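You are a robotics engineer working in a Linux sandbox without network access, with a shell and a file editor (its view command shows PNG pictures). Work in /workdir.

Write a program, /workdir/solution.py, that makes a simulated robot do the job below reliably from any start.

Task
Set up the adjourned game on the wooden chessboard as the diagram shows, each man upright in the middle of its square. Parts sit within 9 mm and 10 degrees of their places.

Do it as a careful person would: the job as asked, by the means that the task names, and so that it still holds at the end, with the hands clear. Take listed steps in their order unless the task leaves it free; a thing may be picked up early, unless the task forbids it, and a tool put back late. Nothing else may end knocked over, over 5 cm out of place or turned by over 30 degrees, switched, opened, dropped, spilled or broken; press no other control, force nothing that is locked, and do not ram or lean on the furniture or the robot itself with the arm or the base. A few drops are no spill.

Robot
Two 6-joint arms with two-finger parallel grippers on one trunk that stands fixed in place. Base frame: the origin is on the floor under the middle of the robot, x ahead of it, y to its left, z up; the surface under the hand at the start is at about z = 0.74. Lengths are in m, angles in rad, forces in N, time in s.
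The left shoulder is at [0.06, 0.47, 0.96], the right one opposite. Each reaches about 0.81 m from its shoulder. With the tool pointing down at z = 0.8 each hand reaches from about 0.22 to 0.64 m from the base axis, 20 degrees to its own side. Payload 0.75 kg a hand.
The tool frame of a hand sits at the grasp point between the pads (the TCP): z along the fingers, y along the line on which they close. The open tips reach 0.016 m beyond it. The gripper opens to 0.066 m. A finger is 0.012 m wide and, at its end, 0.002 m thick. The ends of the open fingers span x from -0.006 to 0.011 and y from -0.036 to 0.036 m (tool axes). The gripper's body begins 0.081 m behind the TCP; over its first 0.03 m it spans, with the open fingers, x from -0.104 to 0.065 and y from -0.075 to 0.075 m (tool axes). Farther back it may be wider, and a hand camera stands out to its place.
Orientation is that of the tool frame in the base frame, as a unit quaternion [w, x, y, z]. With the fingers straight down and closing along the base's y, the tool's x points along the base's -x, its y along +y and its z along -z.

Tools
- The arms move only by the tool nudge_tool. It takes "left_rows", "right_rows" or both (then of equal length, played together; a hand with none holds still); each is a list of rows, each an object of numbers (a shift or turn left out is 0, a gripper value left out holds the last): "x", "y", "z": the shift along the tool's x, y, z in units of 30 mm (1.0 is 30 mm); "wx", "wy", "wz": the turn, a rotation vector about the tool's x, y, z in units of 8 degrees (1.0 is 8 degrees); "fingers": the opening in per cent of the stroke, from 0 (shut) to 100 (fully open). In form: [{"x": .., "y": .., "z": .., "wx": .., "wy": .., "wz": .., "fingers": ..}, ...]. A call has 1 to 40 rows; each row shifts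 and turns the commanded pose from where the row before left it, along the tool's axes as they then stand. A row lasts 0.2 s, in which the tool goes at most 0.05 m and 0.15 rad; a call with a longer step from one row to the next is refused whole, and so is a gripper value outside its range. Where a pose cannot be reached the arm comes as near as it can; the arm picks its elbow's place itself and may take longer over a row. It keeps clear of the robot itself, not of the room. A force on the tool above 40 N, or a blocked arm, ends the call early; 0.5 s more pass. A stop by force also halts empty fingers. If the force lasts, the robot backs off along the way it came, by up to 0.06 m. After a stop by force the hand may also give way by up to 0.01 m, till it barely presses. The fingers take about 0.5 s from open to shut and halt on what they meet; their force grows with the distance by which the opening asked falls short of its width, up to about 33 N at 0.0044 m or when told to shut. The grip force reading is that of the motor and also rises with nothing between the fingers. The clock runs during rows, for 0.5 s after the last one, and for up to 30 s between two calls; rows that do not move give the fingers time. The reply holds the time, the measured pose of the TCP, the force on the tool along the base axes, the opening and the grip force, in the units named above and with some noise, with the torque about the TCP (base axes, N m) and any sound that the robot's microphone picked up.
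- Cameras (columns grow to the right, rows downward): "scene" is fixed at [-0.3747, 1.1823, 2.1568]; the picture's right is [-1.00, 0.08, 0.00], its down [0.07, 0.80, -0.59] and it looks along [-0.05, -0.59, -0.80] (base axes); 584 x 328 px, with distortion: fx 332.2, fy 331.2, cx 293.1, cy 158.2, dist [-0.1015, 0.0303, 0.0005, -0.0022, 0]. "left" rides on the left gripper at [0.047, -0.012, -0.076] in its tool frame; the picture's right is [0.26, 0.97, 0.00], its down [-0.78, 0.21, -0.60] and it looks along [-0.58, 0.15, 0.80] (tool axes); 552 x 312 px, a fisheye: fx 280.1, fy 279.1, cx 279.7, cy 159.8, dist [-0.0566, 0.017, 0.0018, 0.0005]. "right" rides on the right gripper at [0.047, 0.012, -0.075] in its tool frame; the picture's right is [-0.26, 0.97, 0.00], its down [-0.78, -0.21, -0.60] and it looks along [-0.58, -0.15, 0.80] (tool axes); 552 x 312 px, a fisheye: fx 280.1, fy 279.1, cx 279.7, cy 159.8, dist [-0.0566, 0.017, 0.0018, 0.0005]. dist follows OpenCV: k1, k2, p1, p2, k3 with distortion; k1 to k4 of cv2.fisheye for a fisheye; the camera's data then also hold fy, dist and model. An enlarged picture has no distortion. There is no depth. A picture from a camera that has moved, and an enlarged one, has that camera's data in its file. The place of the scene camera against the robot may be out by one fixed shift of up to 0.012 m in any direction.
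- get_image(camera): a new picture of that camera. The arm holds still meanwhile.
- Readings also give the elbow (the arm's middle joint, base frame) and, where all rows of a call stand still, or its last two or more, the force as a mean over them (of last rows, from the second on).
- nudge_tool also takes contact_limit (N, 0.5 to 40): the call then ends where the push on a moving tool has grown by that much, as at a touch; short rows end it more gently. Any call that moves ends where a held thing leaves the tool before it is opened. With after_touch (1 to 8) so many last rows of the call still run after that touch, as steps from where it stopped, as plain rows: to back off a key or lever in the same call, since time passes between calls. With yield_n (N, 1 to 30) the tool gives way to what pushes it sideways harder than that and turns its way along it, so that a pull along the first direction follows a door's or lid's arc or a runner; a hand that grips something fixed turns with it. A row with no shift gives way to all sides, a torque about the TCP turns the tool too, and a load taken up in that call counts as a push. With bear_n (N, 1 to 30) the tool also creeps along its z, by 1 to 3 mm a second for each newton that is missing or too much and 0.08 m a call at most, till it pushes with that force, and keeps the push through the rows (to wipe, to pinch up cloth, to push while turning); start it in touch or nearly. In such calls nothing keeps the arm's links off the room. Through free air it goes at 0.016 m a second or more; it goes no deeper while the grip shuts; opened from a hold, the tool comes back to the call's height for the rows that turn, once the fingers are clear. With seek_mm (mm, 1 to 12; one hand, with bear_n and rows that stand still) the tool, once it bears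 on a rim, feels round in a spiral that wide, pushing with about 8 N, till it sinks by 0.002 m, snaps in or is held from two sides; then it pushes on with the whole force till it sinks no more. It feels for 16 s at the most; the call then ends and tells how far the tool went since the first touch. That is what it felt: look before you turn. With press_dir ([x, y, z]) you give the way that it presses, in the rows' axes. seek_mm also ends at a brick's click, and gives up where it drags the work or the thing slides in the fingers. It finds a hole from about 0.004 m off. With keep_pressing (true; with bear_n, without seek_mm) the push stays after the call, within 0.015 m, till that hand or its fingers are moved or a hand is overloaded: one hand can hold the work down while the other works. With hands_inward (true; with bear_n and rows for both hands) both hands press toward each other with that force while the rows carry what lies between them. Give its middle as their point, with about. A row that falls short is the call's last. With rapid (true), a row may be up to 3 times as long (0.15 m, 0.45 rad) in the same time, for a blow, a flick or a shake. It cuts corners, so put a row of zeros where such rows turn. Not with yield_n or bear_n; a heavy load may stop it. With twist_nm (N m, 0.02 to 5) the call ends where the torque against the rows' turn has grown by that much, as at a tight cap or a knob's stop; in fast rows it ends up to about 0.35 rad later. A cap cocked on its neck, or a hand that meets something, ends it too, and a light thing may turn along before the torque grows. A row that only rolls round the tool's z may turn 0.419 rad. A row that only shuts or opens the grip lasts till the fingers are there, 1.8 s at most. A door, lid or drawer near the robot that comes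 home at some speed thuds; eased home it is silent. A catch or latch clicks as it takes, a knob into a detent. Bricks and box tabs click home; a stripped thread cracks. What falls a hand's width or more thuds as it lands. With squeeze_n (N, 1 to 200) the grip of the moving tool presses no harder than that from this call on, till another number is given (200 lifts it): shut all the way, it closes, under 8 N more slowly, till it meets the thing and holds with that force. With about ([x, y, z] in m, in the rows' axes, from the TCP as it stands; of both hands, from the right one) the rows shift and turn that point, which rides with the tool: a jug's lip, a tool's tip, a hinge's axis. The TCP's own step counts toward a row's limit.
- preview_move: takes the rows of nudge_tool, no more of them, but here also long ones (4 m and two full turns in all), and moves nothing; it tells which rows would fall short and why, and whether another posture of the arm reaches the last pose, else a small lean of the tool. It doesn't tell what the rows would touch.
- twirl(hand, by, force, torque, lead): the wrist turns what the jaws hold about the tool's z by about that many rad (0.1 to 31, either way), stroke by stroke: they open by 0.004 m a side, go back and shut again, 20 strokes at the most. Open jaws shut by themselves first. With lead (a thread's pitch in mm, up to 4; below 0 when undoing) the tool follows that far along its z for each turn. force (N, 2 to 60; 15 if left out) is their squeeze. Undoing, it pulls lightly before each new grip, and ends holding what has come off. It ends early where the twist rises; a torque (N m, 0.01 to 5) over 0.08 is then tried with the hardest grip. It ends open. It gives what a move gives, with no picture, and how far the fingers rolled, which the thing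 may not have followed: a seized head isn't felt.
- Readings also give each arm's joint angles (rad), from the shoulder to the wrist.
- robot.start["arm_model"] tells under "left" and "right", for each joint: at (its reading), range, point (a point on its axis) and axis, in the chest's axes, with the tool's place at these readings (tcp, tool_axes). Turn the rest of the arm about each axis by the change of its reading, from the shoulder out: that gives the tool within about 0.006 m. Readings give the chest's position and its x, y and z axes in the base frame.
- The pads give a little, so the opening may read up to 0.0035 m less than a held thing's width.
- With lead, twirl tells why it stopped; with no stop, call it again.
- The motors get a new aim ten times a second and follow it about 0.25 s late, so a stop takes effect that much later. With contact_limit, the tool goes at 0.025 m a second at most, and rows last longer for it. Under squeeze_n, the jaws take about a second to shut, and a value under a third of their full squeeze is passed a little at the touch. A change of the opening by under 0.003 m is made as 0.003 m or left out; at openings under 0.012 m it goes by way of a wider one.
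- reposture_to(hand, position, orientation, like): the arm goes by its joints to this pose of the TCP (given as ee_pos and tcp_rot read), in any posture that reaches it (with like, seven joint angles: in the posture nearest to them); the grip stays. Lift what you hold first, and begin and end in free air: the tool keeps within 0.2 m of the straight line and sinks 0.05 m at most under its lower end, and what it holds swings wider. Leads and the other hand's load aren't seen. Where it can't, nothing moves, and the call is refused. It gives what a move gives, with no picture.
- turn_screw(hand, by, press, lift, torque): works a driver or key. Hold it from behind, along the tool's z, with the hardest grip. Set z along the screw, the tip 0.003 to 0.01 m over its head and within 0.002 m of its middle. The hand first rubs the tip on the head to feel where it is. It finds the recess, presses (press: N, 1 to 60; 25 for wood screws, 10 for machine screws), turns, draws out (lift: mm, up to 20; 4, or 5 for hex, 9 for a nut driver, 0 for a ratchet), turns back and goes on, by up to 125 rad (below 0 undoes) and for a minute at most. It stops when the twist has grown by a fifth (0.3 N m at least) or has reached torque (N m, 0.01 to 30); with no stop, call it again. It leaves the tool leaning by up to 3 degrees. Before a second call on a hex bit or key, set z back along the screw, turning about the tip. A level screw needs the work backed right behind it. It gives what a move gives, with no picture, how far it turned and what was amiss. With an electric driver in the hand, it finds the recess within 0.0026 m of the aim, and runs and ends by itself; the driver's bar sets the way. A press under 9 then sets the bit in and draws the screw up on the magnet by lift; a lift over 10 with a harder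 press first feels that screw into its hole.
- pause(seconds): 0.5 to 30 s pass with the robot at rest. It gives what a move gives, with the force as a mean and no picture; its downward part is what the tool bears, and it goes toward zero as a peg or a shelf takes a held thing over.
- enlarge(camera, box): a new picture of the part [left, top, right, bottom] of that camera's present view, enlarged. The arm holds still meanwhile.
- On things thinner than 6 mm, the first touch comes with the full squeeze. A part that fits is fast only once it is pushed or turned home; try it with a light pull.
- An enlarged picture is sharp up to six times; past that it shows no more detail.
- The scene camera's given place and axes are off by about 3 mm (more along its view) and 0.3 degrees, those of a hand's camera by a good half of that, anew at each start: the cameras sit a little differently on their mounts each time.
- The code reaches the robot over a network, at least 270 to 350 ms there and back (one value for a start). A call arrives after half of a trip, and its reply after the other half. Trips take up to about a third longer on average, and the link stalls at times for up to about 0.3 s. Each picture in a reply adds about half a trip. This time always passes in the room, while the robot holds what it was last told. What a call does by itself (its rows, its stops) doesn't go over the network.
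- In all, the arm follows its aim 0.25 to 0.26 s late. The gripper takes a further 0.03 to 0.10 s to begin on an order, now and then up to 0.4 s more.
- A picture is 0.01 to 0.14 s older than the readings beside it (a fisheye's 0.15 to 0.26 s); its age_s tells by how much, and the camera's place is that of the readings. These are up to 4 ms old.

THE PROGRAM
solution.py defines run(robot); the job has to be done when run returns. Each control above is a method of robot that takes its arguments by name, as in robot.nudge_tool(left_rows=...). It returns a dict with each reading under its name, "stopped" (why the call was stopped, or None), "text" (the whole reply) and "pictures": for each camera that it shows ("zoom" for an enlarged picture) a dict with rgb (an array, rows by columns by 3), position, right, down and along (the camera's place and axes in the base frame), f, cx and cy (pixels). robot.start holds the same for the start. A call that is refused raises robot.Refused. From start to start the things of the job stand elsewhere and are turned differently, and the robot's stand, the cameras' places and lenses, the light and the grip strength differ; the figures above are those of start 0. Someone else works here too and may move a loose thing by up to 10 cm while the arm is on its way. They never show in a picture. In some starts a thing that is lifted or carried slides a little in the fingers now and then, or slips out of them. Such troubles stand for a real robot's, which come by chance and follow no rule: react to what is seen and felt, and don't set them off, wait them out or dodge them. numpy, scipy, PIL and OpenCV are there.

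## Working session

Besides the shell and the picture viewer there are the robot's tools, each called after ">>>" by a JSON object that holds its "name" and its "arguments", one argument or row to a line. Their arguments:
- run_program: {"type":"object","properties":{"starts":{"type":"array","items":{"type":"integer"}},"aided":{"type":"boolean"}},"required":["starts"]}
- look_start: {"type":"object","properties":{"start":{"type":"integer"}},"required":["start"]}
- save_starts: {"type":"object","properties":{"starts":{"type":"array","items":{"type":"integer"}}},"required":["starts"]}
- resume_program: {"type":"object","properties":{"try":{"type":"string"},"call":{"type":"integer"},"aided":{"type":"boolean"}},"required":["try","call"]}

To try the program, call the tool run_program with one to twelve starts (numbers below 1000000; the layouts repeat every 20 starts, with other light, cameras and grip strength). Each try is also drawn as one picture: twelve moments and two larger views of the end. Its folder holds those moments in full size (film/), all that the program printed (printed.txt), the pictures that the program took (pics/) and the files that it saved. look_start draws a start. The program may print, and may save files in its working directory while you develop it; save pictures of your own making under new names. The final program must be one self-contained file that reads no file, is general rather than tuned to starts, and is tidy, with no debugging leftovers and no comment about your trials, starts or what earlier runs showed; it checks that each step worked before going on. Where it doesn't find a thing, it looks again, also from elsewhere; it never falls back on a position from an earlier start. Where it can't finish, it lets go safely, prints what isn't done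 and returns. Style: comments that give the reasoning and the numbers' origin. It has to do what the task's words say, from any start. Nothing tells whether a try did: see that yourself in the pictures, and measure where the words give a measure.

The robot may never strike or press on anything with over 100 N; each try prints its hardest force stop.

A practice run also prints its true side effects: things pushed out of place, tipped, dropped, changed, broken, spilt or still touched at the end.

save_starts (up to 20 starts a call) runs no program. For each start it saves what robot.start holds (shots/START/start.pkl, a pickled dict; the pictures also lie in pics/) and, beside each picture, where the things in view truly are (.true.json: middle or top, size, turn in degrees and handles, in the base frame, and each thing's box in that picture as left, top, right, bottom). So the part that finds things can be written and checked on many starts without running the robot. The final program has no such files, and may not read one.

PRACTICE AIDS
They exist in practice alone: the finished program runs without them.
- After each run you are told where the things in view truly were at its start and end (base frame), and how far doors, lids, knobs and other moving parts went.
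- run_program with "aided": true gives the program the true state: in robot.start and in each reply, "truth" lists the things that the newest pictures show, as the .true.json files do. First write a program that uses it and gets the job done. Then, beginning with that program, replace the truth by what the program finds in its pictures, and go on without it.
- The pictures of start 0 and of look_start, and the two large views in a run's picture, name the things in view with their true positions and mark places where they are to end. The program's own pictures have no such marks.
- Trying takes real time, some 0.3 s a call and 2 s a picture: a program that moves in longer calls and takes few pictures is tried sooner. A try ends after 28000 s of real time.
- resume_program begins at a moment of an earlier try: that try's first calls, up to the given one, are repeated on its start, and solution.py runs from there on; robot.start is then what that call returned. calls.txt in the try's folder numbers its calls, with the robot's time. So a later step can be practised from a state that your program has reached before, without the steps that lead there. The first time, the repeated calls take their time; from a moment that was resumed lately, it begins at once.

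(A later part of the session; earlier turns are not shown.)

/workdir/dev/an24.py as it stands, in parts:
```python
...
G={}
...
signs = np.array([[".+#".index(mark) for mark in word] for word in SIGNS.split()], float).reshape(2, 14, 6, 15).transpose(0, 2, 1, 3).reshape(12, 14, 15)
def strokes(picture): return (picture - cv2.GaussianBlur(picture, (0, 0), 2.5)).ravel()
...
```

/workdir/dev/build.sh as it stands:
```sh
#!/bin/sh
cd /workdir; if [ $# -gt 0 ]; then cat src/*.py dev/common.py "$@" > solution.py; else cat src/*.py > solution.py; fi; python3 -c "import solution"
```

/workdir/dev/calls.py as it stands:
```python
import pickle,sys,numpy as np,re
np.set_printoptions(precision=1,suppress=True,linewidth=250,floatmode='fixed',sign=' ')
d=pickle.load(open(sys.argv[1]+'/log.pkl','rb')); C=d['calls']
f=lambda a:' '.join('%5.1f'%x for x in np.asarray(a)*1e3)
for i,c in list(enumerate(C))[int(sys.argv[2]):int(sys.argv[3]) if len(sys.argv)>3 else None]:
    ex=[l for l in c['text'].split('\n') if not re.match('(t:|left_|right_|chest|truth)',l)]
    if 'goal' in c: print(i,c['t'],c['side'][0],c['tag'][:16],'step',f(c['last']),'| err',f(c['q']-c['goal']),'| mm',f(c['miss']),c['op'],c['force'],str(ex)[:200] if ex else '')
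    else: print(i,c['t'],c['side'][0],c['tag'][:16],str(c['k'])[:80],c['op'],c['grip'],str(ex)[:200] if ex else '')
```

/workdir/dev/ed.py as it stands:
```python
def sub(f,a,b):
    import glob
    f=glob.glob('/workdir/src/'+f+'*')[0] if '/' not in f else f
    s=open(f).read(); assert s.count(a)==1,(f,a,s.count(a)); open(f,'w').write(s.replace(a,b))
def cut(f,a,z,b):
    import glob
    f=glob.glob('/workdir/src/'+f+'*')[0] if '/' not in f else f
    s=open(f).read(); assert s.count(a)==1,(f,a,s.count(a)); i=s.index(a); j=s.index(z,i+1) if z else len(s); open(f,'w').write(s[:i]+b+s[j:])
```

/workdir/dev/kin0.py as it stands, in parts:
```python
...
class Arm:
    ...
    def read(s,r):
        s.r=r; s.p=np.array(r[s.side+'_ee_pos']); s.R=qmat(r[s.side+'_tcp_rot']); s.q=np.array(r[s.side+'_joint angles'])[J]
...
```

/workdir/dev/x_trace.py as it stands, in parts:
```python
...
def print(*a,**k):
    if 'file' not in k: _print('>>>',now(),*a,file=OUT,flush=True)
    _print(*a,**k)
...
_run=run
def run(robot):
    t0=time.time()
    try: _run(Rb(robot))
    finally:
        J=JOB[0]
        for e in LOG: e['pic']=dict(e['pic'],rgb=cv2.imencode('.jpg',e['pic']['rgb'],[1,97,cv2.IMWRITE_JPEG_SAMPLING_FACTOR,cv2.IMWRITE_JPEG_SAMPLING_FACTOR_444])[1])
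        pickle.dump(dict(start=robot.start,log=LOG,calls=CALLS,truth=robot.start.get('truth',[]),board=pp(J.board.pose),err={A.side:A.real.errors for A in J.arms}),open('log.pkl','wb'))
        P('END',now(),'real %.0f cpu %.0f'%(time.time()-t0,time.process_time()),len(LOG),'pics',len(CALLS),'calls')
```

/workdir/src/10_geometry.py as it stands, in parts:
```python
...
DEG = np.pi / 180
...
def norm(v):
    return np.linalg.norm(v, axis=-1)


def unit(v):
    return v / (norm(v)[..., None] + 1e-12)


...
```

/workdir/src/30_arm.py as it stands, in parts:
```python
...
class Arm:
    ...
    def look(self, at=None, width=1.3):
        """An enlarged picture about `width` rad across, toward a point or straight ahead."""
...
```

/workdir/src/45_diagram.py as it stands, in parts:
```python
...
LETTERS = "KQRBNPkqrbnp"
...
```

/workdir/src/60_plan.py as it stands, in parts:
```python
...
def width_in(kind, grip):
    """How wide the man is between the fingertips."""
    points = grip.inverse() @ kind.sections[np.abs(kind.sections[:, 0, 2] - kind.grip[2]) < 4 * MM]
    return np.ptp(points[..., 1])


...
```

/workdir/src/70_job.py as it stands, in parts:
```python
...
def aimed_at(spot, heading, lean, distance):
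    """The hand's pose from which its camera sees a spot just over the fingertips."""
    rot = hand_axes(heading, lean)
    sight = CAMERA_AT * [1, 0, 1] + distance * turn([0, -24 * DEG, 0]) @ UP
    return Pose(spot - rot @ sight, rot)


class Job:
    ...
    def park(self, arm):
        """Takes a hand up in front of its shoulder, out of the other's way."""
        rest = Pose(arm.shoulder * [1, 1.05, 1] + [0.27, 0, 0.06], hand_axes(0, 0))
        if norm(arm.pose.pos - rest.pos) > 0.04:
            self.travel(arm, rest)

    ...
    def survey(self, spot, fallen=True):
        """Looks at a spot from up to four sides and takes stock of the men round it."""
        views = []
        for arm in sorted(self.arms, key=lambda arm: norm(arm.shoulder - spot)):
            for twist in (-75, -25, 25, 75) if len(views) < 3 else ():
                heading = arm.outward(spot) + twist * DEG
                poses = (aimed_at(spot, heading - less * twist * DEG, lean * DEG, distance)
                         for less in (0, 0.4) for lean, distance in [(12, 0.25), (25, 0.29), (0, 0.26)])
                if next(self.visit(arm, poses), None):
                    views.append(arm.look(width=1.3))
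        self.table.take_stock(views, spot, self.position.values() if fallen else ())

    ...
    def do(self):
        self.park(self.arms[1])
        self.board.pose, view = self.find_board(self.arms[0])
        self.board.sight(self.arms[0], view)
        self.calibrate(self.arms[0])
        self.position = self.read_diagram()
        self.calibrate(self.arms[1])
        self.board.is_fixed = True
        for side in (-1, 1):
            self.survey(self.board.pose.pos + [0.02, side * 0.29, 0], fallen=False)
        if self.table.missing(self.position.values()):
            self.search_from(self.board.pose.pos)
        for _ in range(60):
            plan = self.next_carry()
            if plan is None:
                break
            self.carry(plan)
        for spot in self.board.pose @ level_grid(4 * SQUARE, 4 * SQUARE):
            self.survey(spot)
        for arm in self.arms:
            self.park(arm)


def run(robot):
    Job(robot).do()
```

View /workdir/out/a.png

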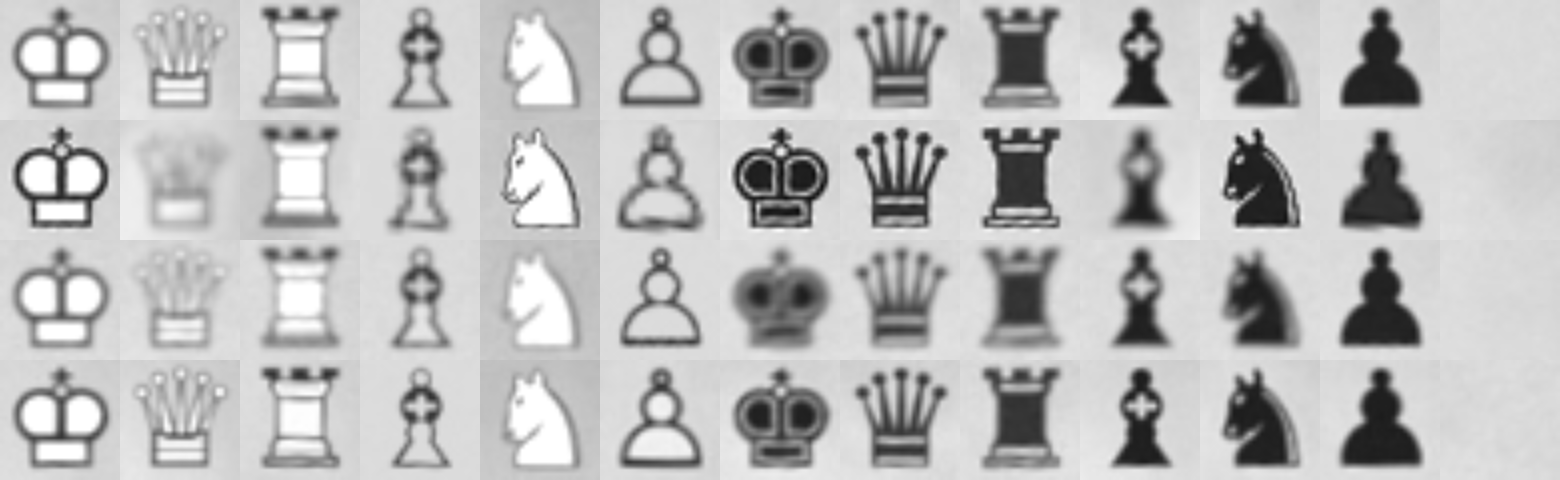

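```bash
cd /workdir && cat >> dev/an24.py <<'E'
inside=(signs==0)&(signs.cumsum(2)>0)&(signs[...,::-1].cumsum(2)[...,::-1]>0)
def like(ink):
    seen = strokes(cv2.resize(ink, (15, 15), interpolation=cv2.INTER_AREA)[:14])
    return np.array([[unit(strokes(sign)) @ seen for sign in signs-f*inside] for f in (0,1)]).max(0) / np.hypot(norm(seen), 0.3)
print('filled')
for k in LETTERS+'.':
    S=np.array([like(i) for i in G[k]])
    if k=='.': print(k,np.percentile(S.max(1),[50,99,100])*100); continue
    own=S[:,LETTERS.index(k)].copy(); S[:,LETTERS.index(k)]=0; print(k,len(own),'own',np.percentile(own,[0,50])*100,'margin',np.percentile(own-S.max(1),[0,50])*100)
E
python3 dev/an24.py 011_start3 011_start1 | tail -14; python3 dev/calls.py runs/011_start1 28 62 | cut -c1-220
```

```text
filled
K 27 own [ 82.7  91.5] margin [ 47.5  63.4]
Q 25 own [ 63.6  74.9] margin [ 16.6  31.0]
R 25 own [ 74.9  85.6] margin [ 29.9  60.5]
B 16 own [ 85.7  91.6] margin [ 26.2  37.9]
N 28 own [ 69.2  79.7] margin [ 39.1  58.3]
P 61 own [ 85.4  93.5] margin [ 42.0  53.6]
k 30 own [ 77.5  86.4] margin [ 25.5  40.1]
q 26 own [ 78.1  90.1] margin [ 24.8  41.9]
r 30 own [ 84.0  92.6] margin [ 25.9  40.1]
b 22 own [ 89.8  94.6] margin [ 34.6  38.9]
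n 28 own [ 89.4  92.8] margin [ 29.2  35.0]
p 71 own [ 91.5  96.4] margin [ 31.4  37.9]
. [  2.3  19.9  36.6]
28 134.3 l survey23 step  12.3  30.7 -45.4  -6.2  33.3 110.0 | err  -1.2  -1.0   0.3   1.6   8.5  -4.6 | mm  -1.1   1.6   0.3 0.0659 [-2.1, 1.9, -0.5] ["left joints allow a turn about the tool's z of: [4.712, -1.222]"]
29 158.6 l pick black knigh step -74.7 -19.4  -9.3  14.9  19.0 -112.8 | err  -3.6  -4.8  12.9   8.5  -6.5  -4.6 | mm  -2.1  -1.0  -2.5 0.0659 [-1.6, 0.3, -1.7] ["left joints allow a turn about the tool's z of: [2.967, -3
30 163.2 r pick black knigh step   0.0  27.0   8.2  19.0 -27.4 -29.3 | err  -0.9  -4.9  -1.5   3.5  -0.3  -6.8 | mm   1.6   0.3   2.8 0.0659 [0.6, 0.1, -0.4] ["right joints allow a turn about the tool's z of: [4.712, -1.
31 164.4 r pick black knigh {'right_rows': [{'fingers': 38.78787878787878}]} 0.026 0.1 ["right joints allow a turn about the tool's z of: [4.712, -1.222]"]
32 168.1 r pick black knigh step   8.9  18.2  -5.1  10.3 -14.7  -5.9 | err  -2.3   0.1  -2.0  -1.7   3.5  -0.3 | mm   0.5  -0.8   0.4 0.026 [0.6, 0.0, -1.0] ["right joints allow a turn about the tool's z of: [4.712, -1.2
33 170.7 r pick black knigh {'right_rows': [{'fingers': 0.0}], 'squeeze_n': 15} 0.009 20.3 ["right joints allow a turn about the tool's z of: [4.712, -1.222]"]
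34 175.0 r set black knight step  40.9  82.1 -147.6 -39.0   7.7 110.7 | err   1.6   2.5 -11.9  -6.1  11.8   4.6 | mm  -0.2   0.3   1.6 0.009 [-0.7, -0.1, -1.4] ["right joints allow a turn about the tool's z of: [3.665, -
35 178.0 r set black knight step  -3.4  32.2 -19.0  14.3   1.0 -29.1 | err  -1.0  -0.3   2.5  -1.6  -1.3  -1.2 | mm   0.4  -0.9  -0.7 0.009 [3.5, 3.1, -1.2] ["right joints allow a turn about the tool's z of: [3.665, -2.2
36 180.2 r set black knight step   0.9  12.5  -7.1   4.1  -1.7 -19.1 | err   0.1   2.0  -4.5  -3.2   4.8   2.6 | mm   0.1  -0.3  -0.2 0.009 [4.6, 2.9, -1.4] ["right joints allow a turn about the tool's z of: [3.665, -2.2
37 182.0 r set black knight step  -0.0   3.7   3.1   3.0  -7.6  -3.7 | err  -0.1   1.1  -7.3  -0.6   3.1   0.9 | mm   0.8   0.7   1.7 0.009 [3.7, 3.0, -0.7] ["right joints allow a turn about the tool's z of: [3.84, -2.26
38 183.3 r set black knight {'right_rows': [{'fingers': 39.39393939393939}]} 0.026 0.0 ["right joints allow a turn about the tool's z of: [3.84, -2.269]"]
39 185.4 r set black knight step  -8.1 -46.8  46.9   3.8  -0.1 -10.0 | err  -3.1   1.1   0.1   5.3  -2.3  -8.7 | mm   1.3  -0.6  -0.2 0.026 [6.4, 4.6, -0.4] ["right joints allow a turn about the tool's z of: [3.84, -2.26
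40 190.2 r pick black rook step   0.0   6.7   3.1   1.0  -9.7  -1.3 | err   1.8  -5.5  10.6  -0.0  -4.7   5.1 | mm  -2.4  -0.1  -0.2 0.026 [0.3, 0.3, -0.7] ["right joints allow a turn about the tool's z of: [3.142, -2.79
41 191.6 r pick black rook {'right_rows': [{'fingers': 52.06152149634895}]} 0.034 0.1 ["right joints allow a turn about the tool's z of: [3.142, -2.793]"]
42 195.2 r pick black rook step   0.7  21.6 -12.2   0.5 -10.6  -0.8 | err  -3.1  -4.8   9.9   6.2  -5.2  -8.1 | mm  -1.3  -1.7  -0.1 0.034 [0.8, -0.7, -0.9] ["right joints allow a turn about the tool's z of: [3.142, -2.7
43 196.7 r pick black rook step   3.1   4.8  -9.9  -6.2   5.2   8.1 | err   1.3  -1.6   7.8   0.3   2.1   9.1 | mm  -3.2  -0.5  -1.6 0.034 [-2.7, -1.5, -1.0] ["right joints allow a turn about the tool's z of: [3.142, -2.
44 198.2 r pick black rook step  -1.3   1.6  -7.8  -0.3  -2.1  -9.1 | err   0.7  -1.6   5.9   1.8  -1.0   1.7 | mm  -1.9  -0.1  -0.8 0.034 [-2.2, -0.9, -1.4] ["right joints allow a turn about the tool's z of: [3.142, -2.
45 199.8 r pick black rook step  -0.7   1.6  -5.9  -1.8   1.0  -1.7 | err   1.3   0.7   0.2   2.2   0.5  -1.0 | mm  -0.7   0.7  -0.5 0.034 [-0.2, -1.0, -0.3] ["right joints allow a turn about the tool's z of: [3.142, -2.
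46 202.5 r pick black rook {'right_rows': [{'fingers': 0.0}], 'squeeze_n': 15} 0.0169 14.3 ["right joints allow a turn about the tool's z of: [3.142, -2.793]"]
47 206.4 r set black rook step  34.5  88.0 -163.5  -3.6  53.9   7.6 | err   5.9   0.4  -9.4  -1.9   8.7   7.0 | mm  -2.0   2.9   2.6 0.0169 [-5.7, -4.2, -2.1] ["right joints allow a turn about the tool's z of: [3.142, -2
48 209.4 r set black rook step  -0.9  20.2   6.0   1.2 -22.6  -2.7 | err  -3.0  17.2 -33.3   0.3  17.8  -3.3 | mm   3.0   0.1  -0.3 0.0169 [2.5, 0.9, -0.9] ["right joints allow a turn about the tool's z of: [3.142, -2.79
49 211.6 r set black rook step  -0.2  10.4  -1.8   8.9   4.5  -4.3 | err   1.2   0.1 -12.5  -6.7   9.4   4.9 | mm   1.3   0.5   3.8 0.0169 [-5.1, -4.9, 0.3] ["right joints allow a turn about the tool's z of: [3.142, -2.7
50 213.2 r set black rook step  -1.2  -0.1  12.5   6.7  -9.4  -4.9 | err   0.7   0.3  -1.9  -4.9  -0.5   5.0 | mm   0.7  -0.0   0.4 0.0169 [-5.3, -3.3, -0.8] ["right joints allow a turn about the tool's z of: [3.142, -2.
51 214.8 r set black rook step  -0.3   3.9   3.0   2.7  -5.9  -2.9 | err   0.7   3.7  -8.2  -2.1   1.6   5.8 | mm   0.9   0.8   0.4 0.0169 [5.7, 5.0, -1.2] ["right joints allow a turn about the tool's z of: [3.142, -2.79
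52 215.9 r set black rook {'right_rows': [{'fingers': 51.36363636363636}]} 0.034 0.1 ["right joints allow a turn about the tool's z of: [3.142, -2.793]"]
53 218.3 r set black rook step  -1.0 -33.1  25.7   0.2   5.5  -0.8 | err   2.8  -2.0   5.5  -0.7  -7.0   0.4 | mm  -0.8   1.4  -0.3 0.034 [-1.4, -0.2, 0.2] ["right joints allow a turn about the tool's z of: [3.142, -2.79
54 223.2 r pick black king step  -4.9 -70.8  99.0 -42.6 -32.5 118.1 | err   2.2   9.4   5.2  -5.9 -15.6  10.5 | mm  -0.5   1.1  -4.0 0.034 [0.6, 1.1, -0.2] ["right joints allow a turn about the tool's z of: [1.745, -4.36
55 224.8 r pick black king {'right_rows': [{'fingers': 48.43294359366311}]} 0.0309 0.0 ["right joints allow a turn about the tool's z of: [1.745, -4.363]"]
56 228.4 r pick black king step  -7.8  22.4  -2.4 -15.4 -20.3  12.1 | err  -3.1   2.0   6.5  -6.2  -5.6   6.0 | mm  -1.0  -2.0  -1.9 0.0309 [-1.6, -1.0, -0.4] ["right joints allow a turn about the tool's z of: [1.571, -4
57 229.9 r pick black king step   3.1  -2.0  -6.5   6.2   5.6  -6.0 | err  -3.3   0.6   5.1  -9.7  -9.3   8.6 | mm   0.3  -1.0  -0.9 0.0309 [0.0, -1.5, -1.0] ["right joints allow a turn about the tool's z of: [1.571, -4.
58 231.4 r pick black king step   3.3  -0.6  -5.1   9.7   9.3  -8.6 | err   0.0  -0.6   3.8 -14.1  -5.8  17.9 | mm   0.5  -0.4  -0.1 0.0309 [0.6, -0.6, 0.2] ["right joints allow a turn about the tool's z of: [1.571, -4.3
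59 233.9 r pick black king {'right_rows': [{'fingers': 0.0}], 'squeeze_n': 15} 0.0143 14.1 ["right joints allow a turn about the tool's z of: [1.571, -4.363]"]
60 239.3 r set black king step  -4.4  71.9 -125.1  40.8  27.7 -118.8 | err   1.5   7.2 -18.0  -0.4  17.7   2.2 | mm  -0.7   0.9   0.9 0.0143 [0.7, 0.1, -0.1] ["right joints allow a turn about the tool's z of: [3.491, -2.
61 242.3 r set black king step   0.3  16.1  13.3   1.1 -28.2  -5.1 | err  -0.5   4.3  -9.9   4.9  10.4  -3.1 | mm  -0.4   0.7   0.3 0.0143 [-2.1, -1.1, -0.8] ["right joints allow a turn about the tool's z of: [3.491, -2.
```

```bash
cd /workdir && ls runs/011_start1 runs/011_start1/film; ls runs/011_start1/pics | head -5; ls runs/011_start1/pics | wc -l; du -sh runs/011_start1; tail -3 runs/011_start1/calls.txt | cut -c1-200; cat runs/011_start1/printed.txt | head; python3 - <<'E'
exec(open('/workdir/dev/ed.py').read())
cut('45','    seen = strokes(',None,'''    # On a green square the inside of a white sign is lighter than its ground.
    inside = (signs == 0) & (signs.cumsum(axis=2) > 0) & (signs.cumsum(axis=2) < signs.sum(axis=2)[..., None])
    seen = strokes(cv2.resize(ink, (15, 15), interpolation=cv2.INTER_AREA)[:14])
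    seen /= np.hypot(norm(seen), 0.3)    # leaves mere grain small
    likeness = np.array([unit(strokes(sign)) @ seen for sign in [*signs, *(signs - inside)]])
    # The right sign scores over 0.6, an empty square mostly under 0.2.
    if likeness.max() < 0.35:
        return ""
    return LETTERS[likeness.argmax() % 12] if likeness.max() > 0.55 else None


''')
sub('70','[(12, 0.25), (25, 0.29), (0, 0.26)]','[(5, 0.26), (20, 0.29), (-5, 0.26)]')
sub('70','views.append(arm.look(width=1.3))','views.append(arm.look(spot, width=1.05))')
sub('70','-24 * DEG','-27 * DEG')
sub('70','just over the fingertips','between the fingertips')
sub('70','''        for arm in self.arms:
            self.park(arm)


def run(robot):
    Job(robot).do()
''','''

def run(robot):
    job = Job(robot)
    try:
        job.do()
    except Trouble as trouble:
        print(trouble)
    for arm in job.arms:
        job.park(arm)
''')
E
cat > dev/brief.py <<'E'
import sys,re,glob,numpy as np
for f in sorted(glob.glob(f'/workdir/runs/{sys.argv[1]}*/notes.txt')):
    L=open(f).read().split('\n'); print('==',f.split('/')[-2],[l for l in L if l.startswith('END')],'plans',sum(l.startswith('PLAN') for l in L))
    sc=lambda k:sorted((float(l.split()[2]),int(l.split()[1])) for l in L if l.startswith('   '+k))[:3]
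    print('  ',*[l[l.index('mount'):] for l in L if l.startswith('cal')],*[l.split()[2]+(' ok' if l.endswith('Bb3 Kg1 Ng5 Pa4 Pf2 Ph3 Qd4 Re1 bb7 kg8 nd7 pa6 pf7 pg6 qc7 rf8') else l) for l in L if l.startswith('diagram')],'locate',sc('locate'),'inhand',sc('inhand'),'survey',[min(re.findall(r':(0\.\d\d)',l),default='') for l in L if l.startswith('survey')][:12])
    for l in [l for l in L if l.startswith('>>>') or l.startswith('TRUE')][:10]: print('  ',l[:230])
E
dev/build.sh dev/x_trace.py
```

```text
runs/011_start1:
calls.txt
film
film.png
log.pkl
notes.txt
pics
printed.txt
solution.py

runs/011_start1/film:
00_0s.png
01_39s.png
02_65s.png
03_126s.png
04_178s.png
05_257s.png
06_322s.png
07_447s.png
08_555s.png
09_764s.png
10_898s.png
11_1029s.png
000_left.json
000_left.png
000_right.json
000_right.png
000_scene.json
302
84M	runs/011_start1
489 1016.9 s nudge_tool
490 1017.3 s enlarge
491 1028.6 s nudge_tool
```

>>> {"name": "run_program", "arguments": {
  "starts": [0,2,3,4,5,7,10,14],
  "aided": true
}}

```text
start 0: the program ran to its end; ended at 981 s after 463 calls; force stops 0; side effects: none; picture: runs/012_start0/film.png
truly, at the start (base frame, m): wooden chessboard middle [0.362, -0.104, 0.746], turned -91.0 degrees; white wooden king middle [0.313, 0.168, 0.778], turned -108.0 degrees; white wooden queen middle [0.363, 0.225, 0.774], turned 113.0 degrees; white wooden rook middle [0.307, 0.219, 0.765], turned -75.0 degrees; white wooden bishop middle [0.425, 0.219, 0.77], turned -144.0 degrees; white wooden knight middle [0.422, 0.169, 0.767], turned 37.0 degrees; white wooden pawn middle [0.368, 0.167, 0.762], turned 116.0 degrees; white wooden pawn middle [0.478, 0.167, 0.762], turned -140.0 degrees; black wooden king middle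 [0.283, -0.4, 0.778], turned -176.0 degrees; black wooden queen middle [0.391, -0.399, 0.774], turned 15.0 degrees; black wooden rook middle [0.449, -0.346, 0.765], turned -126.0 degrees; black wooden bishop middle [0.339, -0.347, 0.77], turned -133.0 degrees; black wooden knight middle [0.389, -0.35, 0.767], turned 88.0 degrees; black wooden pawn middle [0.334, -0.404, 0.762], turned -89.0 degrees; black wooden pawn middle [0.445, -0.4, 0.762], turned -151.0 degrees; black wooden pawn middle [0.278, -0.351, 0.762], turned 170.0 degrees
truly, at the end (base frame, m): wooden chessboard middle [0.362, -0.104, 0.746], turned -91.0 degrees; white wooden king middle [0.226, -0.195, 0.786], turned -137.0 degrees; white wooden queen middle [0.344, -0.087, 0.782], turned 53.0 degrees; white wooden rook middle [0.228, -0.12, 0.773], turned -80.0 degrees; white wooden bishop middle [0.308, -0.007, 0.778], turned -173.0 degrees; white wooden knight middle [0.377, -0.2, 0.775], turned -1.0 degrees; white wooden pawn middle [0.266, -0.159, 0.77], turned 128.0 degrees; white wooden pawn middle [0.348, 0.028, 0.77], turned -155.0 degrees; white wooden pawn middle [0.301, -0.235, 0.77], turned 128.0 degrees; black wooden king middle [0.493, -0.204, 0.786], turned -131.0 degrees; black wooden queen middle [0.457, -0.051, 0.782], turned 60.0 degrees; black wooden rook middle [0.493, -0.165, 0.773], turned -111.0 degrees; black wooden bishop middle [0.458, -0.011, 0.778], turned -58.0 degrees; black wooden knight middle [0.457, -0.09, 0.775], turned 82.0 degrees; black wooden pawn middle [0.454, -0.164, 0.77], turned -89.0 degrees; black wooden pawn middle [0.421, 0.026, 0.77], turned -176.0 degrees

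start 2: the program ran to its end; ended at 938 s after 443 calls; force stops 0; side effects: none; picture: runs/012_start2/film.png
truly, at the start (base frame, m): wooden chessboard middle [0.389, -0.019, 0.746], turned -92.0 degrees; white wooden king middle [0.343, 0.267, 0.778], turned -125.0 degrees; white wooden queen middle [0.406, 0.307, 0.774], turned 97.0 degrees; white wooden rook middle [0.351, 0.318, 0.765], turned -91.0 degrees; white wooden bishop middle [0.464, 0.285, 0.77], turned -160.0 degrees; white wooden knight middle [0.447, 0.237, 0.767], turned 21.0 degrees; white wooden pawn middle [0.395, 0.25, 0.762], turned 99.0 degrees; white wooden pawn middle [0.501, 0.22, 0.762], turned -156.0 degrees; white wooden pawn middle [0.512, 0.269, 0.762], turned -174.0 degrees; black wooden king middle [0.374, -0.339, 0.778], turned -177.0 degrees; black wooden queen middle [0.483, -0.34, 0.774], turned 14.0 degrees; black wooden rook middle [0.541, -0.287, 0.765], turned -127.0 degrees; black wooden bishop middle [0.431, -0.287, 0.77], turned -134.0 degrees; black wooden knight middle [0.48, -0.29, 0.767], turned 87.0 degrees; black wooden pawn middle [0.425, -0.344, 0.762], turned -90.0 degrees; black wooden pawn middle [0.536, -0.341, 0.762], turned -152.0 degrees
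truly, at the end (base frame, m): wooden chessboard middle [0.389, -0.019, 0.746], turned -92.0 degrees; white wooden king middle [0.254, -0.11, 0.786], turned 146.0 degrees; white wooden queen middle [0.371, 0.0, 0.782], turned 68.0 degrees; white wooden rook middle [0.257, -0.034, 0.773], turned -107.0 degrees; white wooden bishop middle [0.336, 0.078, 0.778], turned 169.0 degrees; white wooden knight middle [0.406, -0.114, 0.775], turned -45.0 degrees; white wooden pawn middle [0.329, -0.149, 0.77], turned 127.0 degrees; white wooden pawn middle [0.294, -0.075, 0.77], turned 173.0 degrees; white wooden pawn middle [0.374, 0.116, 0.77], turned 154.0 degrees; black wooden king middle [0.518, -0.118, 0.786], turned -162.0 degrees; black wooden queen middle [0.486, 0.035, 0.782], turned 15.0 degrees; black wooden rook middle [0.519, -0.081, 0.773], turned -96.0 degrees; black wooden bishop middle [0.487, 0.073, 0.778], turned -120.0 degrees; black wooden knight middle [0.485, -0.004, 0.775], turned 61.0 degrees; black wooden pawn middle [0.443, -0.116, 0.77], turned -60.0 degrees; black wooden pawn middle [0.482, -0.077, 0.77], turned -152.0 degrees
the white pawn is not seen at [ 0.4  0.3  0.7]; looking again

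start 3: the program ran to its end; ended at 836 s after 407 calls; force stops 0; side effects: none; picture: runs/012_start3/film.png
truly, at the start (base frame, m): wooden chessboard middle [0.35, -0.103, 0.746], turned -91.0 degrees; white wooden king middle [0.298, 0.152, 0.778], turned -113.0 degrees; white wooden queen middle [0.352, 0.205, 0.774], turned 109.0 degrees; white wooden rook middle [0.295, 0.204, 0.765], turned -79.0 degrees; white wooden bishop middle [0.413, 0.194, 0.77], turned -148.0 degrees; white wooden knight middle [0.406, 0.144, 0.767], turned 33.0 degrees; white wooden pawn middle [0.352, 0.146, 0.762], turned 111.0 degrees; white wooden pawn middle [0.462, 0.138, 0.762], turned -144.0 degrees; white wooden pawn middle [0.463, 0.19, 0.762], turned -162.0 degrees; black wooden king middle [0.333, -0.443, 0.778], turned -178.0 degrees; black wooden queen middle [0.442, -0.447, 0.774], turned 13.0 degrees; black wooden rook middle [0.502, -0.395, 0.765], turned -129.0 degrees; black wooden bishop middle [0.392, -0.392, 0.77], turned -135.0 degrees; black wooden knight middle [0.441, -0.397, 0.767], turned 86.0 degrees; black wooden pawn middle [0.385, -0.449, 0.762], turned -92.0 degrees; black wooden pawn middle [0.496, -0.449, 0.762], turned -154.0 degrees
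truly, at the end (base frame, m): wooden chessboard middle [0.35, -0.103, 0.746], turned -91.0 degrees; white wooden king middle [0.217, -0.193, 0.786], turned -84.0 degrees; white wooden queen middle [0.332, -0.084, 0.782], turned 49.0 degrees; white wooden rook middle [0.217, -0.119, 0.773], turned -95.0 degrees; white wooden bishop middle [0.297, -0.008, 0.778], turned -178.0 degrees; white wooden knight middle [0.367, -0.198, 0.775], turned -5.0 degrees; white wooden pawn middle [0.335, 0.03, 0.77], turned 80.0 degrees; white wooden pawn middle [0.255, -0.158, 0.77], turned 126.0 degrees; white wooden pawn middle [0.29, -0.235, 0.77], turned 123.0 degrees; black wooden king middle [0.482, -0.201, 0.786], turned -118.0 degrees; black wooden queen middle [0.446, -0.049, 0.782], turned 73.0 degrees; black wooden rook middle [0.48, -0.165, 0.773], turned -113.0 degrees; black wooden bishop middle [0.447, -0.013, 0.778], turned -60.0 degrees; black wooden knight middle [0.446, -0.088, 0.775], turned 86.0 degrees; black wooden pawn middle [0.443, -0.163, 0.77], turned -92.0 degrees; black wooden pawn middle [0.41, 0.028, 0.77], turned -153.0 degrees

start 4: the program ran to its end; ended at 857 s after 419 calls; force stops 0; side effects: none; picture: runs/012_start4/film.png
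truly, at the start (base frame, m): wooden chessboard middle [0.348, -0.059, 0.746], turned -91.0 degrees; white wooden king middle [0.284, 0.208, 0.778], turned -109.0 degrees; white wooden queen middle [0.335, 0.264, 0.774], turned 113.0 degrees; white wooden rook middle [0.278, 0.259, 0.765], turned -76.0 degrees; white wooden bishop middle [0.397, 0.258, 0.77], turned -144.0 degrees; white wooden knight middle [0.393, 0.207, 0.767], turned 37.0 degrees; white wooden pawn middle [0.339, 0.206, 0.762], turned 115.0 degrees; white wooden pawn middle [0.447, 0.256, 0.762], turned -158.0 degrees; black wooden king middle [0.328, -0.348, 0.778], turned 180.0 degrees; black wooden queen middle [0.437, -0.356, 0.774], turned 11.0 degrees; black wooden rook middle [0.499, -0.307, 0.765], turned -131.0 degrees; black wooden bishop middle [0.388, -0.3, 0.77], turned -137.0 degrees; black wooden knight middle [0.438, -0.307, 0.767], turned 84.0 degrees; black wooden pawn middle [0.379, -0.356, 0.762], turned -94.0 degrees; black wooden pawn middle [0.49, -0.361, 0.762], turned -156.0 degrees; black wooden pawn middle [0.327, -0.299, 0.762], turned 165.0 degrees
truly, at the end (base frame, m): wooden chessboard middle [0.348, -0.059, 0.746], turned -91.0 degrees; white wooden king middle [0.214, -0.152, 0.786], turned 161.0 degrees; white wooden queen middle [0.33, -0.039, 0.782], turned 99.0 degrees; white wooden rook middle [0.215, -0.076, 0.773], turned -16.0 degrees; white wooden bishop middle [0.293, 0.037, 0.778], turned -174.0 degrees; white wooden knight middle [0.364, -0.154, 0.775], turned -14.0 degrees; white wooden pawn middle [0.288, -0.19, 0.77], turned 55.0 degrees; white wooden pawn middle [0.331, 0.075, 0.77], turned -156.0 degrees; white wooden pawn middle [0.252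, -0.114, 0.77], turned 112.0 degrees; black wooden king middle [0.479, -0.156, 0.786], turned -150.0 degrees; black wooden queen middle [0.443, -0.004, 0.782], turned -5.0 degrees; black wooden rook middle [0.48, -0.118, 0.773], turned -116.0 degrees; black wooden bishop middle [0.446, 0.034, 0.778], turned -123.0 degrees; black wooden knight middle [0.445, -0.042, 0.775], turned 87.0 degrees; black wooden pawn middle [0.44, -0.117, 0.77], turned -94.0 degrees; black wooden pawn middle [0.406, 0.072, 0.77], turned -81.0 degrees

start 5: the program ran to its end; ended at 926 s after 448 calls; force stops 0; side effects: none; picture: runs/012_start5/film.png
truly, at the start (base frame, m): wooden chessboard middle [0.372, -0.105, 0.746], turned -93.0 degrees; white wooden king middle [0.294, 0.164, 0.778], turned -102.0 degrees; white wooden queen middle [0.338, 0.225, 0.774], turned 119.0 degrees; white wooden rook middle [0.282, 0.214, 0.765], turned -69.0 degrees; white wooden bishop middle [0.4, 0.226, 0.77], turned -138.0 degrees; white wooden knight middle [0.402, 0.176, 0.767], turned 43.0 degrees; white wooden pawn middle [0.349, 0.168, 0.762], turned 121.0 degrees; white wooden pawn middle [0.458, 0.18, 0.762], turned -134.0 degrees; white wooden pawn middle [0.45, 0.231, 0.762], turned -152.0 degrees; black wooden king middle [0.284, -0.416, 0.778], turned -178.0 degrees; black wooden queen middle [0.393, -0.42, 0.774], turned 13.0 degrees; black wooden rook middle [0.453, -0.369, 0.765], turned -129.0 degrees; black wooden bishop middle [0.342, -0.365, 0.77], turned -135.0 degrees; black wooden knight middle [0.392, -0.37, 0.767], turned 86.0 degrees; black wooden pawn middle [0.335, -0.422, 0.762], turned -92.0 degrees; black wooden pawn middle [0.446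, -0.422, 0.762], turned -154.0 degrees
truly, at the end (base frame, m): wooden chessboard middle [0.372, -0.105, 0.746], turned -93.0 degrees; white wooden king middle [0.233, -0.193, 0.786], turned -117.0 degrees; white wooden queen middle [0.353, -0.087, 0.782], turned 60.0 degrees; white wooden rook middle [0.237, -0.116, 0.773], turned 171.0 degrees; white wooden bishop middle [0.32, -0.008, 0.778], turned -168.0 degrees; white wooden knight middle [0.387, -0.2, 0.775], turned 4.0 degrees; white wooden pawn middle [0.308, -0.235, 0.77], turned 62.0 degrees; white wooden pawn middle [0.274, -0.157, 0.77], turned 166.0 degrees; white wooden pawn middle [0.361, 0.028, 0.77], turned 178.0 degrees; black wooden king middle [0.499, -0.209, 0.786], turned -134.0 degrees; black wooden queen middle [0.47, -0.054, 0.782], turned 43.0 degrees; black wooden rook middle [0.5, -0.171, 0.773], turned -83.0 degrees; black wooden bishop middle [0.473, -0.017, 0.778], turned -45.0 degrees; black wooden knight middle [0.468, -0.092, 0.775], turned 86.0 degrees; black wooden pawn middle [0.436, 0.024, 0.77], turned -122.0 degrees; black wooden pawn middle [0.463, -0.168, 0.77], turned -154.0 degrees

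start 7: the program ran to its end; ended at 936 s after 457 calls; force stops 0; side effects: none; picture: runs/012_start7/film.png
truly, at the start (base frame, m): wooden chessboard middle [0.438, 0.004, 0.746], turned -90.0 degrees; white wooden king middle [0.349, 0.271, 0.778], turned -110.0 degrees; white wooden queen middle [0.401, 0.326, 0.774], turned 112.0 degrees; white wooden rook middle [0.344, 0.322, 0.765], turned -77.0 degrees; white wooden bishop middle [0.462, 0.319, 0.77], turned -145.0 degrees; white wooden knight middle [0.458, 0.268, 0.767], turned 35.0 degrees; white wooden pawn middle [0.404, 0.268, 0.762], turned 114.0 degrees; white wooden pawn middle [0.514, 0.265, 0.762], turned -142.0 degrees; white wooden pawn middle [0.512, 0.316, 0.762], turned -159.0 degrees; black wooden king middle [0.345, -0.314, 0.778], turned 180.0 degrees; black wooden queen middle [0.453, -0.322, 0.774], turned 11.0 degrees; black wooden rook middle [0.515, -0.274, 0.765], turned -131.0 degrees; black wooden bishop middle [0.405, -0.266, 0.77], turned -137.0 degrees; black wooden knight middle [0.455, -0.273, 0.767], turned 83.0 degrees; black wooden pawn middle [0.396, -0.322, 0.762], turned -94.0 degrees; black wooden pawn middle [0.507, -0.327, 0.762], turned -156.0 degrees
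truly, at the end (base frame, m): wooden chessboard middle [0.438, 0.004, 0.746], turned -90.0 degrees; white wooden king middle [0.308, -0.093, 0.786], turned 160.0 degrees; white wooden queen middle [0.42, 0.022, 0.782], turned 96.0 degrees; white wooden rook middle [0.305, -0.016, 0.773], turned -75.0 degrees; white wooden bishop middle [0.382, 0.098, 0.778], turned -176.0 degrees; white wooden knight middle [0.459, -0.09, 0.775], turned 13.0 degrees; white wooden pawn middle [0.418, 0.136, 0.77], turned 84.0 degrees; white wooden pawn middle [0.383, -0.132, 0.77], turned 143.0 degrees; white wooden pawn middle [0.343, -0.055, 0.77], turned 156.0 degrees; black wooden king middle [0.571, -0.089, 0.786], turned -113.0 degrees; black wooden queen middle [0.533, 0.061, 0.782], turned 41.0 degrees; black wooden rook middle [0.57, -0.052, 0.773], turned -70.0 degrees; black wooden bishop middle [0.531, 0.1, 0.778], turned -105.0 degrees; black wooden knight middle [0.533, 0.022, 0.775], turned -155.0 degrees; black wooden pawn middle [0.493, 0.138, 0.77], turned -49.0 degrees; black wooden pawn middle [0.532, -0.053, 0.77], turned -110.0 degrees

start 10: the program ran to its end; ended at 1051 s after 496 calls; force stops 0; side effects: none; picture: runs/012_start10/film.png
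truly, at the start (base frame, m): wooden chessboard middle [0.535, -0.056, 0.746], turned -88.0 degrees; white wooden king middle [0.455, 0.184, 0.778], turned -102.0 degrees; white wooden queen middle [0.498, 0.246, 0.774], turned 120.0 degrees; white wooden rook middle [0.443, 0.234, 0.765], turned -69.0 degrees; white wooden bishop middle [0.56, 0.247, 0.77], turned -137.0 degrees; white wooden knight middle [0.563, 0.197, 0.767], turned 44.0 degrees; white wooden pawn middle [0.51, 0.189, 0.762], turned 122.0 degrees; white wooden pawn middle [0.619, 0.201, 0.762], turned -134.0 degrees; white wooden pawn middle [0.61, 0.252, 0.762], turned -151.0 degrees; black wooden king middle [0.462, -0.398, 0.778], turned -170.0 degrees; black wooden queen middle [0.571, -0.386, 0.774], turned 21.0 degrees; black wooden rook middle [0.623, -0.327, 0.765], turned -121.0 degrees; black wooden bishop middle [0.513, -0.339, 0.77], turned -127.0 degrees; black wooden knight middle [0.563, -0.337, 0.767], turned 94.0 degrees; black wooden pawn middle [0.514, -0.397, 0.762], turned -84.0 degrees; black wooden pawn middle [0.624, -0.381, 0.762], turned -146.0 degrees
truly, at the end (base frame, m): wooden chessboard middle [0.535, -0.056, 0.746], turned -88.0 degrees; white wooden king middle [0.406, -0.154, 0.786], turned -108.0 degrees; white wooden queen middle [0.517, -0.039, 0.782], turned 59.0 degrees; white wooden rook middle [0.403, -0.082, 0.773], turned -52.0 degrees; white wooden bishop middle [0.476, 0.035, 0.778], turned -152.0 degrees; white wooden knight middle [0.557, -0.151, 0.775], turned 10.0 degrees; white wooden pawn middle [0.443, -0.115, 0.77], turned 75.0 degrees; white wooden pawn middle [0.481, -0.192, 0.77], turned 152.0 degrees; white wooden pawn middle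 [0.513, 0.075, 0.77], turned -166.0 degrees; black wooden king middle [0.672, -0.146, 0.786], turned 160.0 degrees; black wooden queen middle [0.571, -0.386, 0.774], turned 21.0 degrees; black wooden rook middle [0.669, -0.109, 0.773], turned -156.0 degrees; black wooden bishop middle [0.626, 0.039, 0.778], turned -58.0 degrees; black wooden pawn middle [0.587, 0.079, 0.77], turned -42.0 degrees; black wooden pawn middle [0.596, -0.151, 0.77], turned -116.0 degrees; black wooden pawn middle [0.631, -0.111, 0.77], turned -140.0 degrees
the left hand stays short of [ 0.5  0.0  0.8]; looking again

start 14: the program ran to its end; ended at 1086 s after 525 calls; force stops 0; side effects: none; picture: runs/012_start14/film.png
truly, at the start (base frame, m): wooden chessboard middle [0.422, -0.124, 0.746], turned -90.0 degrees; white wooden king middle [0.358, 0.145, 0.778], turned -111.0 degrees; white wooden queen middle [0.41, 0.199, 0.774], turned 111.0 degrees; white wooden rook middle [0.354, 0.197, 0.765], turned -78.0 degrees; white wooden bishop middle [0.472, 0.191, 0.77], turned -146.0 degrees; white wooden knight middle [0.467, 0.141, 0.767], turned 35.0 degrees; white wooden pawn middle [0.413, 0.141, 0.762], turned 113.0 degrees; white wooden pawn middle [0.523, 0.137, 0.762], turned -143.0 degrees; white wooden pawn middle [0.522, 0.188, 0.762], turned -160.0 degrees; black wooden king middle [0.371, -0.43, 0.778], turned -174.0 degrees; black wooden queen middle [0.48, -0.426, 0.774], turned 17.0 degrees; black wooden rook middle [0.537, -0.371, 0.765], turned -125.0 degrees; black wooden bishop middle [0.426, -0.375, 0.77], turned -131.0 degrees; black wooden knight middle [0.476, -0.377, 0.767], turned 90.0 degrees; black wooden pawn middle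 [0.423, -0.433, 0.762], turned -88.0 degrees; black wooden pawn middle [0.534, -0.425, 0.762], turned -150.0 degrees
truly, at the end (base frame, m): wooden chessboard middle [0.422, -0.124, 0.746], turned -90.0 degrees; white wooden king middle [0.291, -0.218, 0.786], turned -145.0 degrees; white wooden queen middle [0.403, -0.105, 0.782], turned 81.0 degrees; white wooden rook middle [0.289, -0.142, 0.773], turned -77.0 degrees; white wooden bishop middle [0.364, -0.029, 0.778], turned -176.0 degrees; white wooden knight middle [0.443, -0.217, 0.775], turned 5.0 degrees; white wooden pawn middle [0.328, -0.181, 0.77], turned 66.0 degrees; white wooden pawn middle [0.366, -0.256, 0.77], turned 160.0 degrees; white wooden pawn middle [0.403, 0.009, 0.77], turned 170.0 degrees; black wooden king middle [0.555, -0.219, 0.786], turned -110.0 degrees; black wooden queen middle [0.517, -0.067, 0.782], turned 107.0 degrees; black wooden rook middle [0.555, -0.182, 0.773], turned -95.0 degrees; black wooden bishop middle [0.515, -0.029, 0.778], turned -147.0 degrees; black wooden knight middle [0.516, -0.105, 0.775], turned 82.0 degrees; black wooden pawn middle [0.479, -0.219, 0.77], turned -38.0 degrees; black wooden pawn middle [0.516, -0.181, 0.77], turned -150.0 degrees
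```

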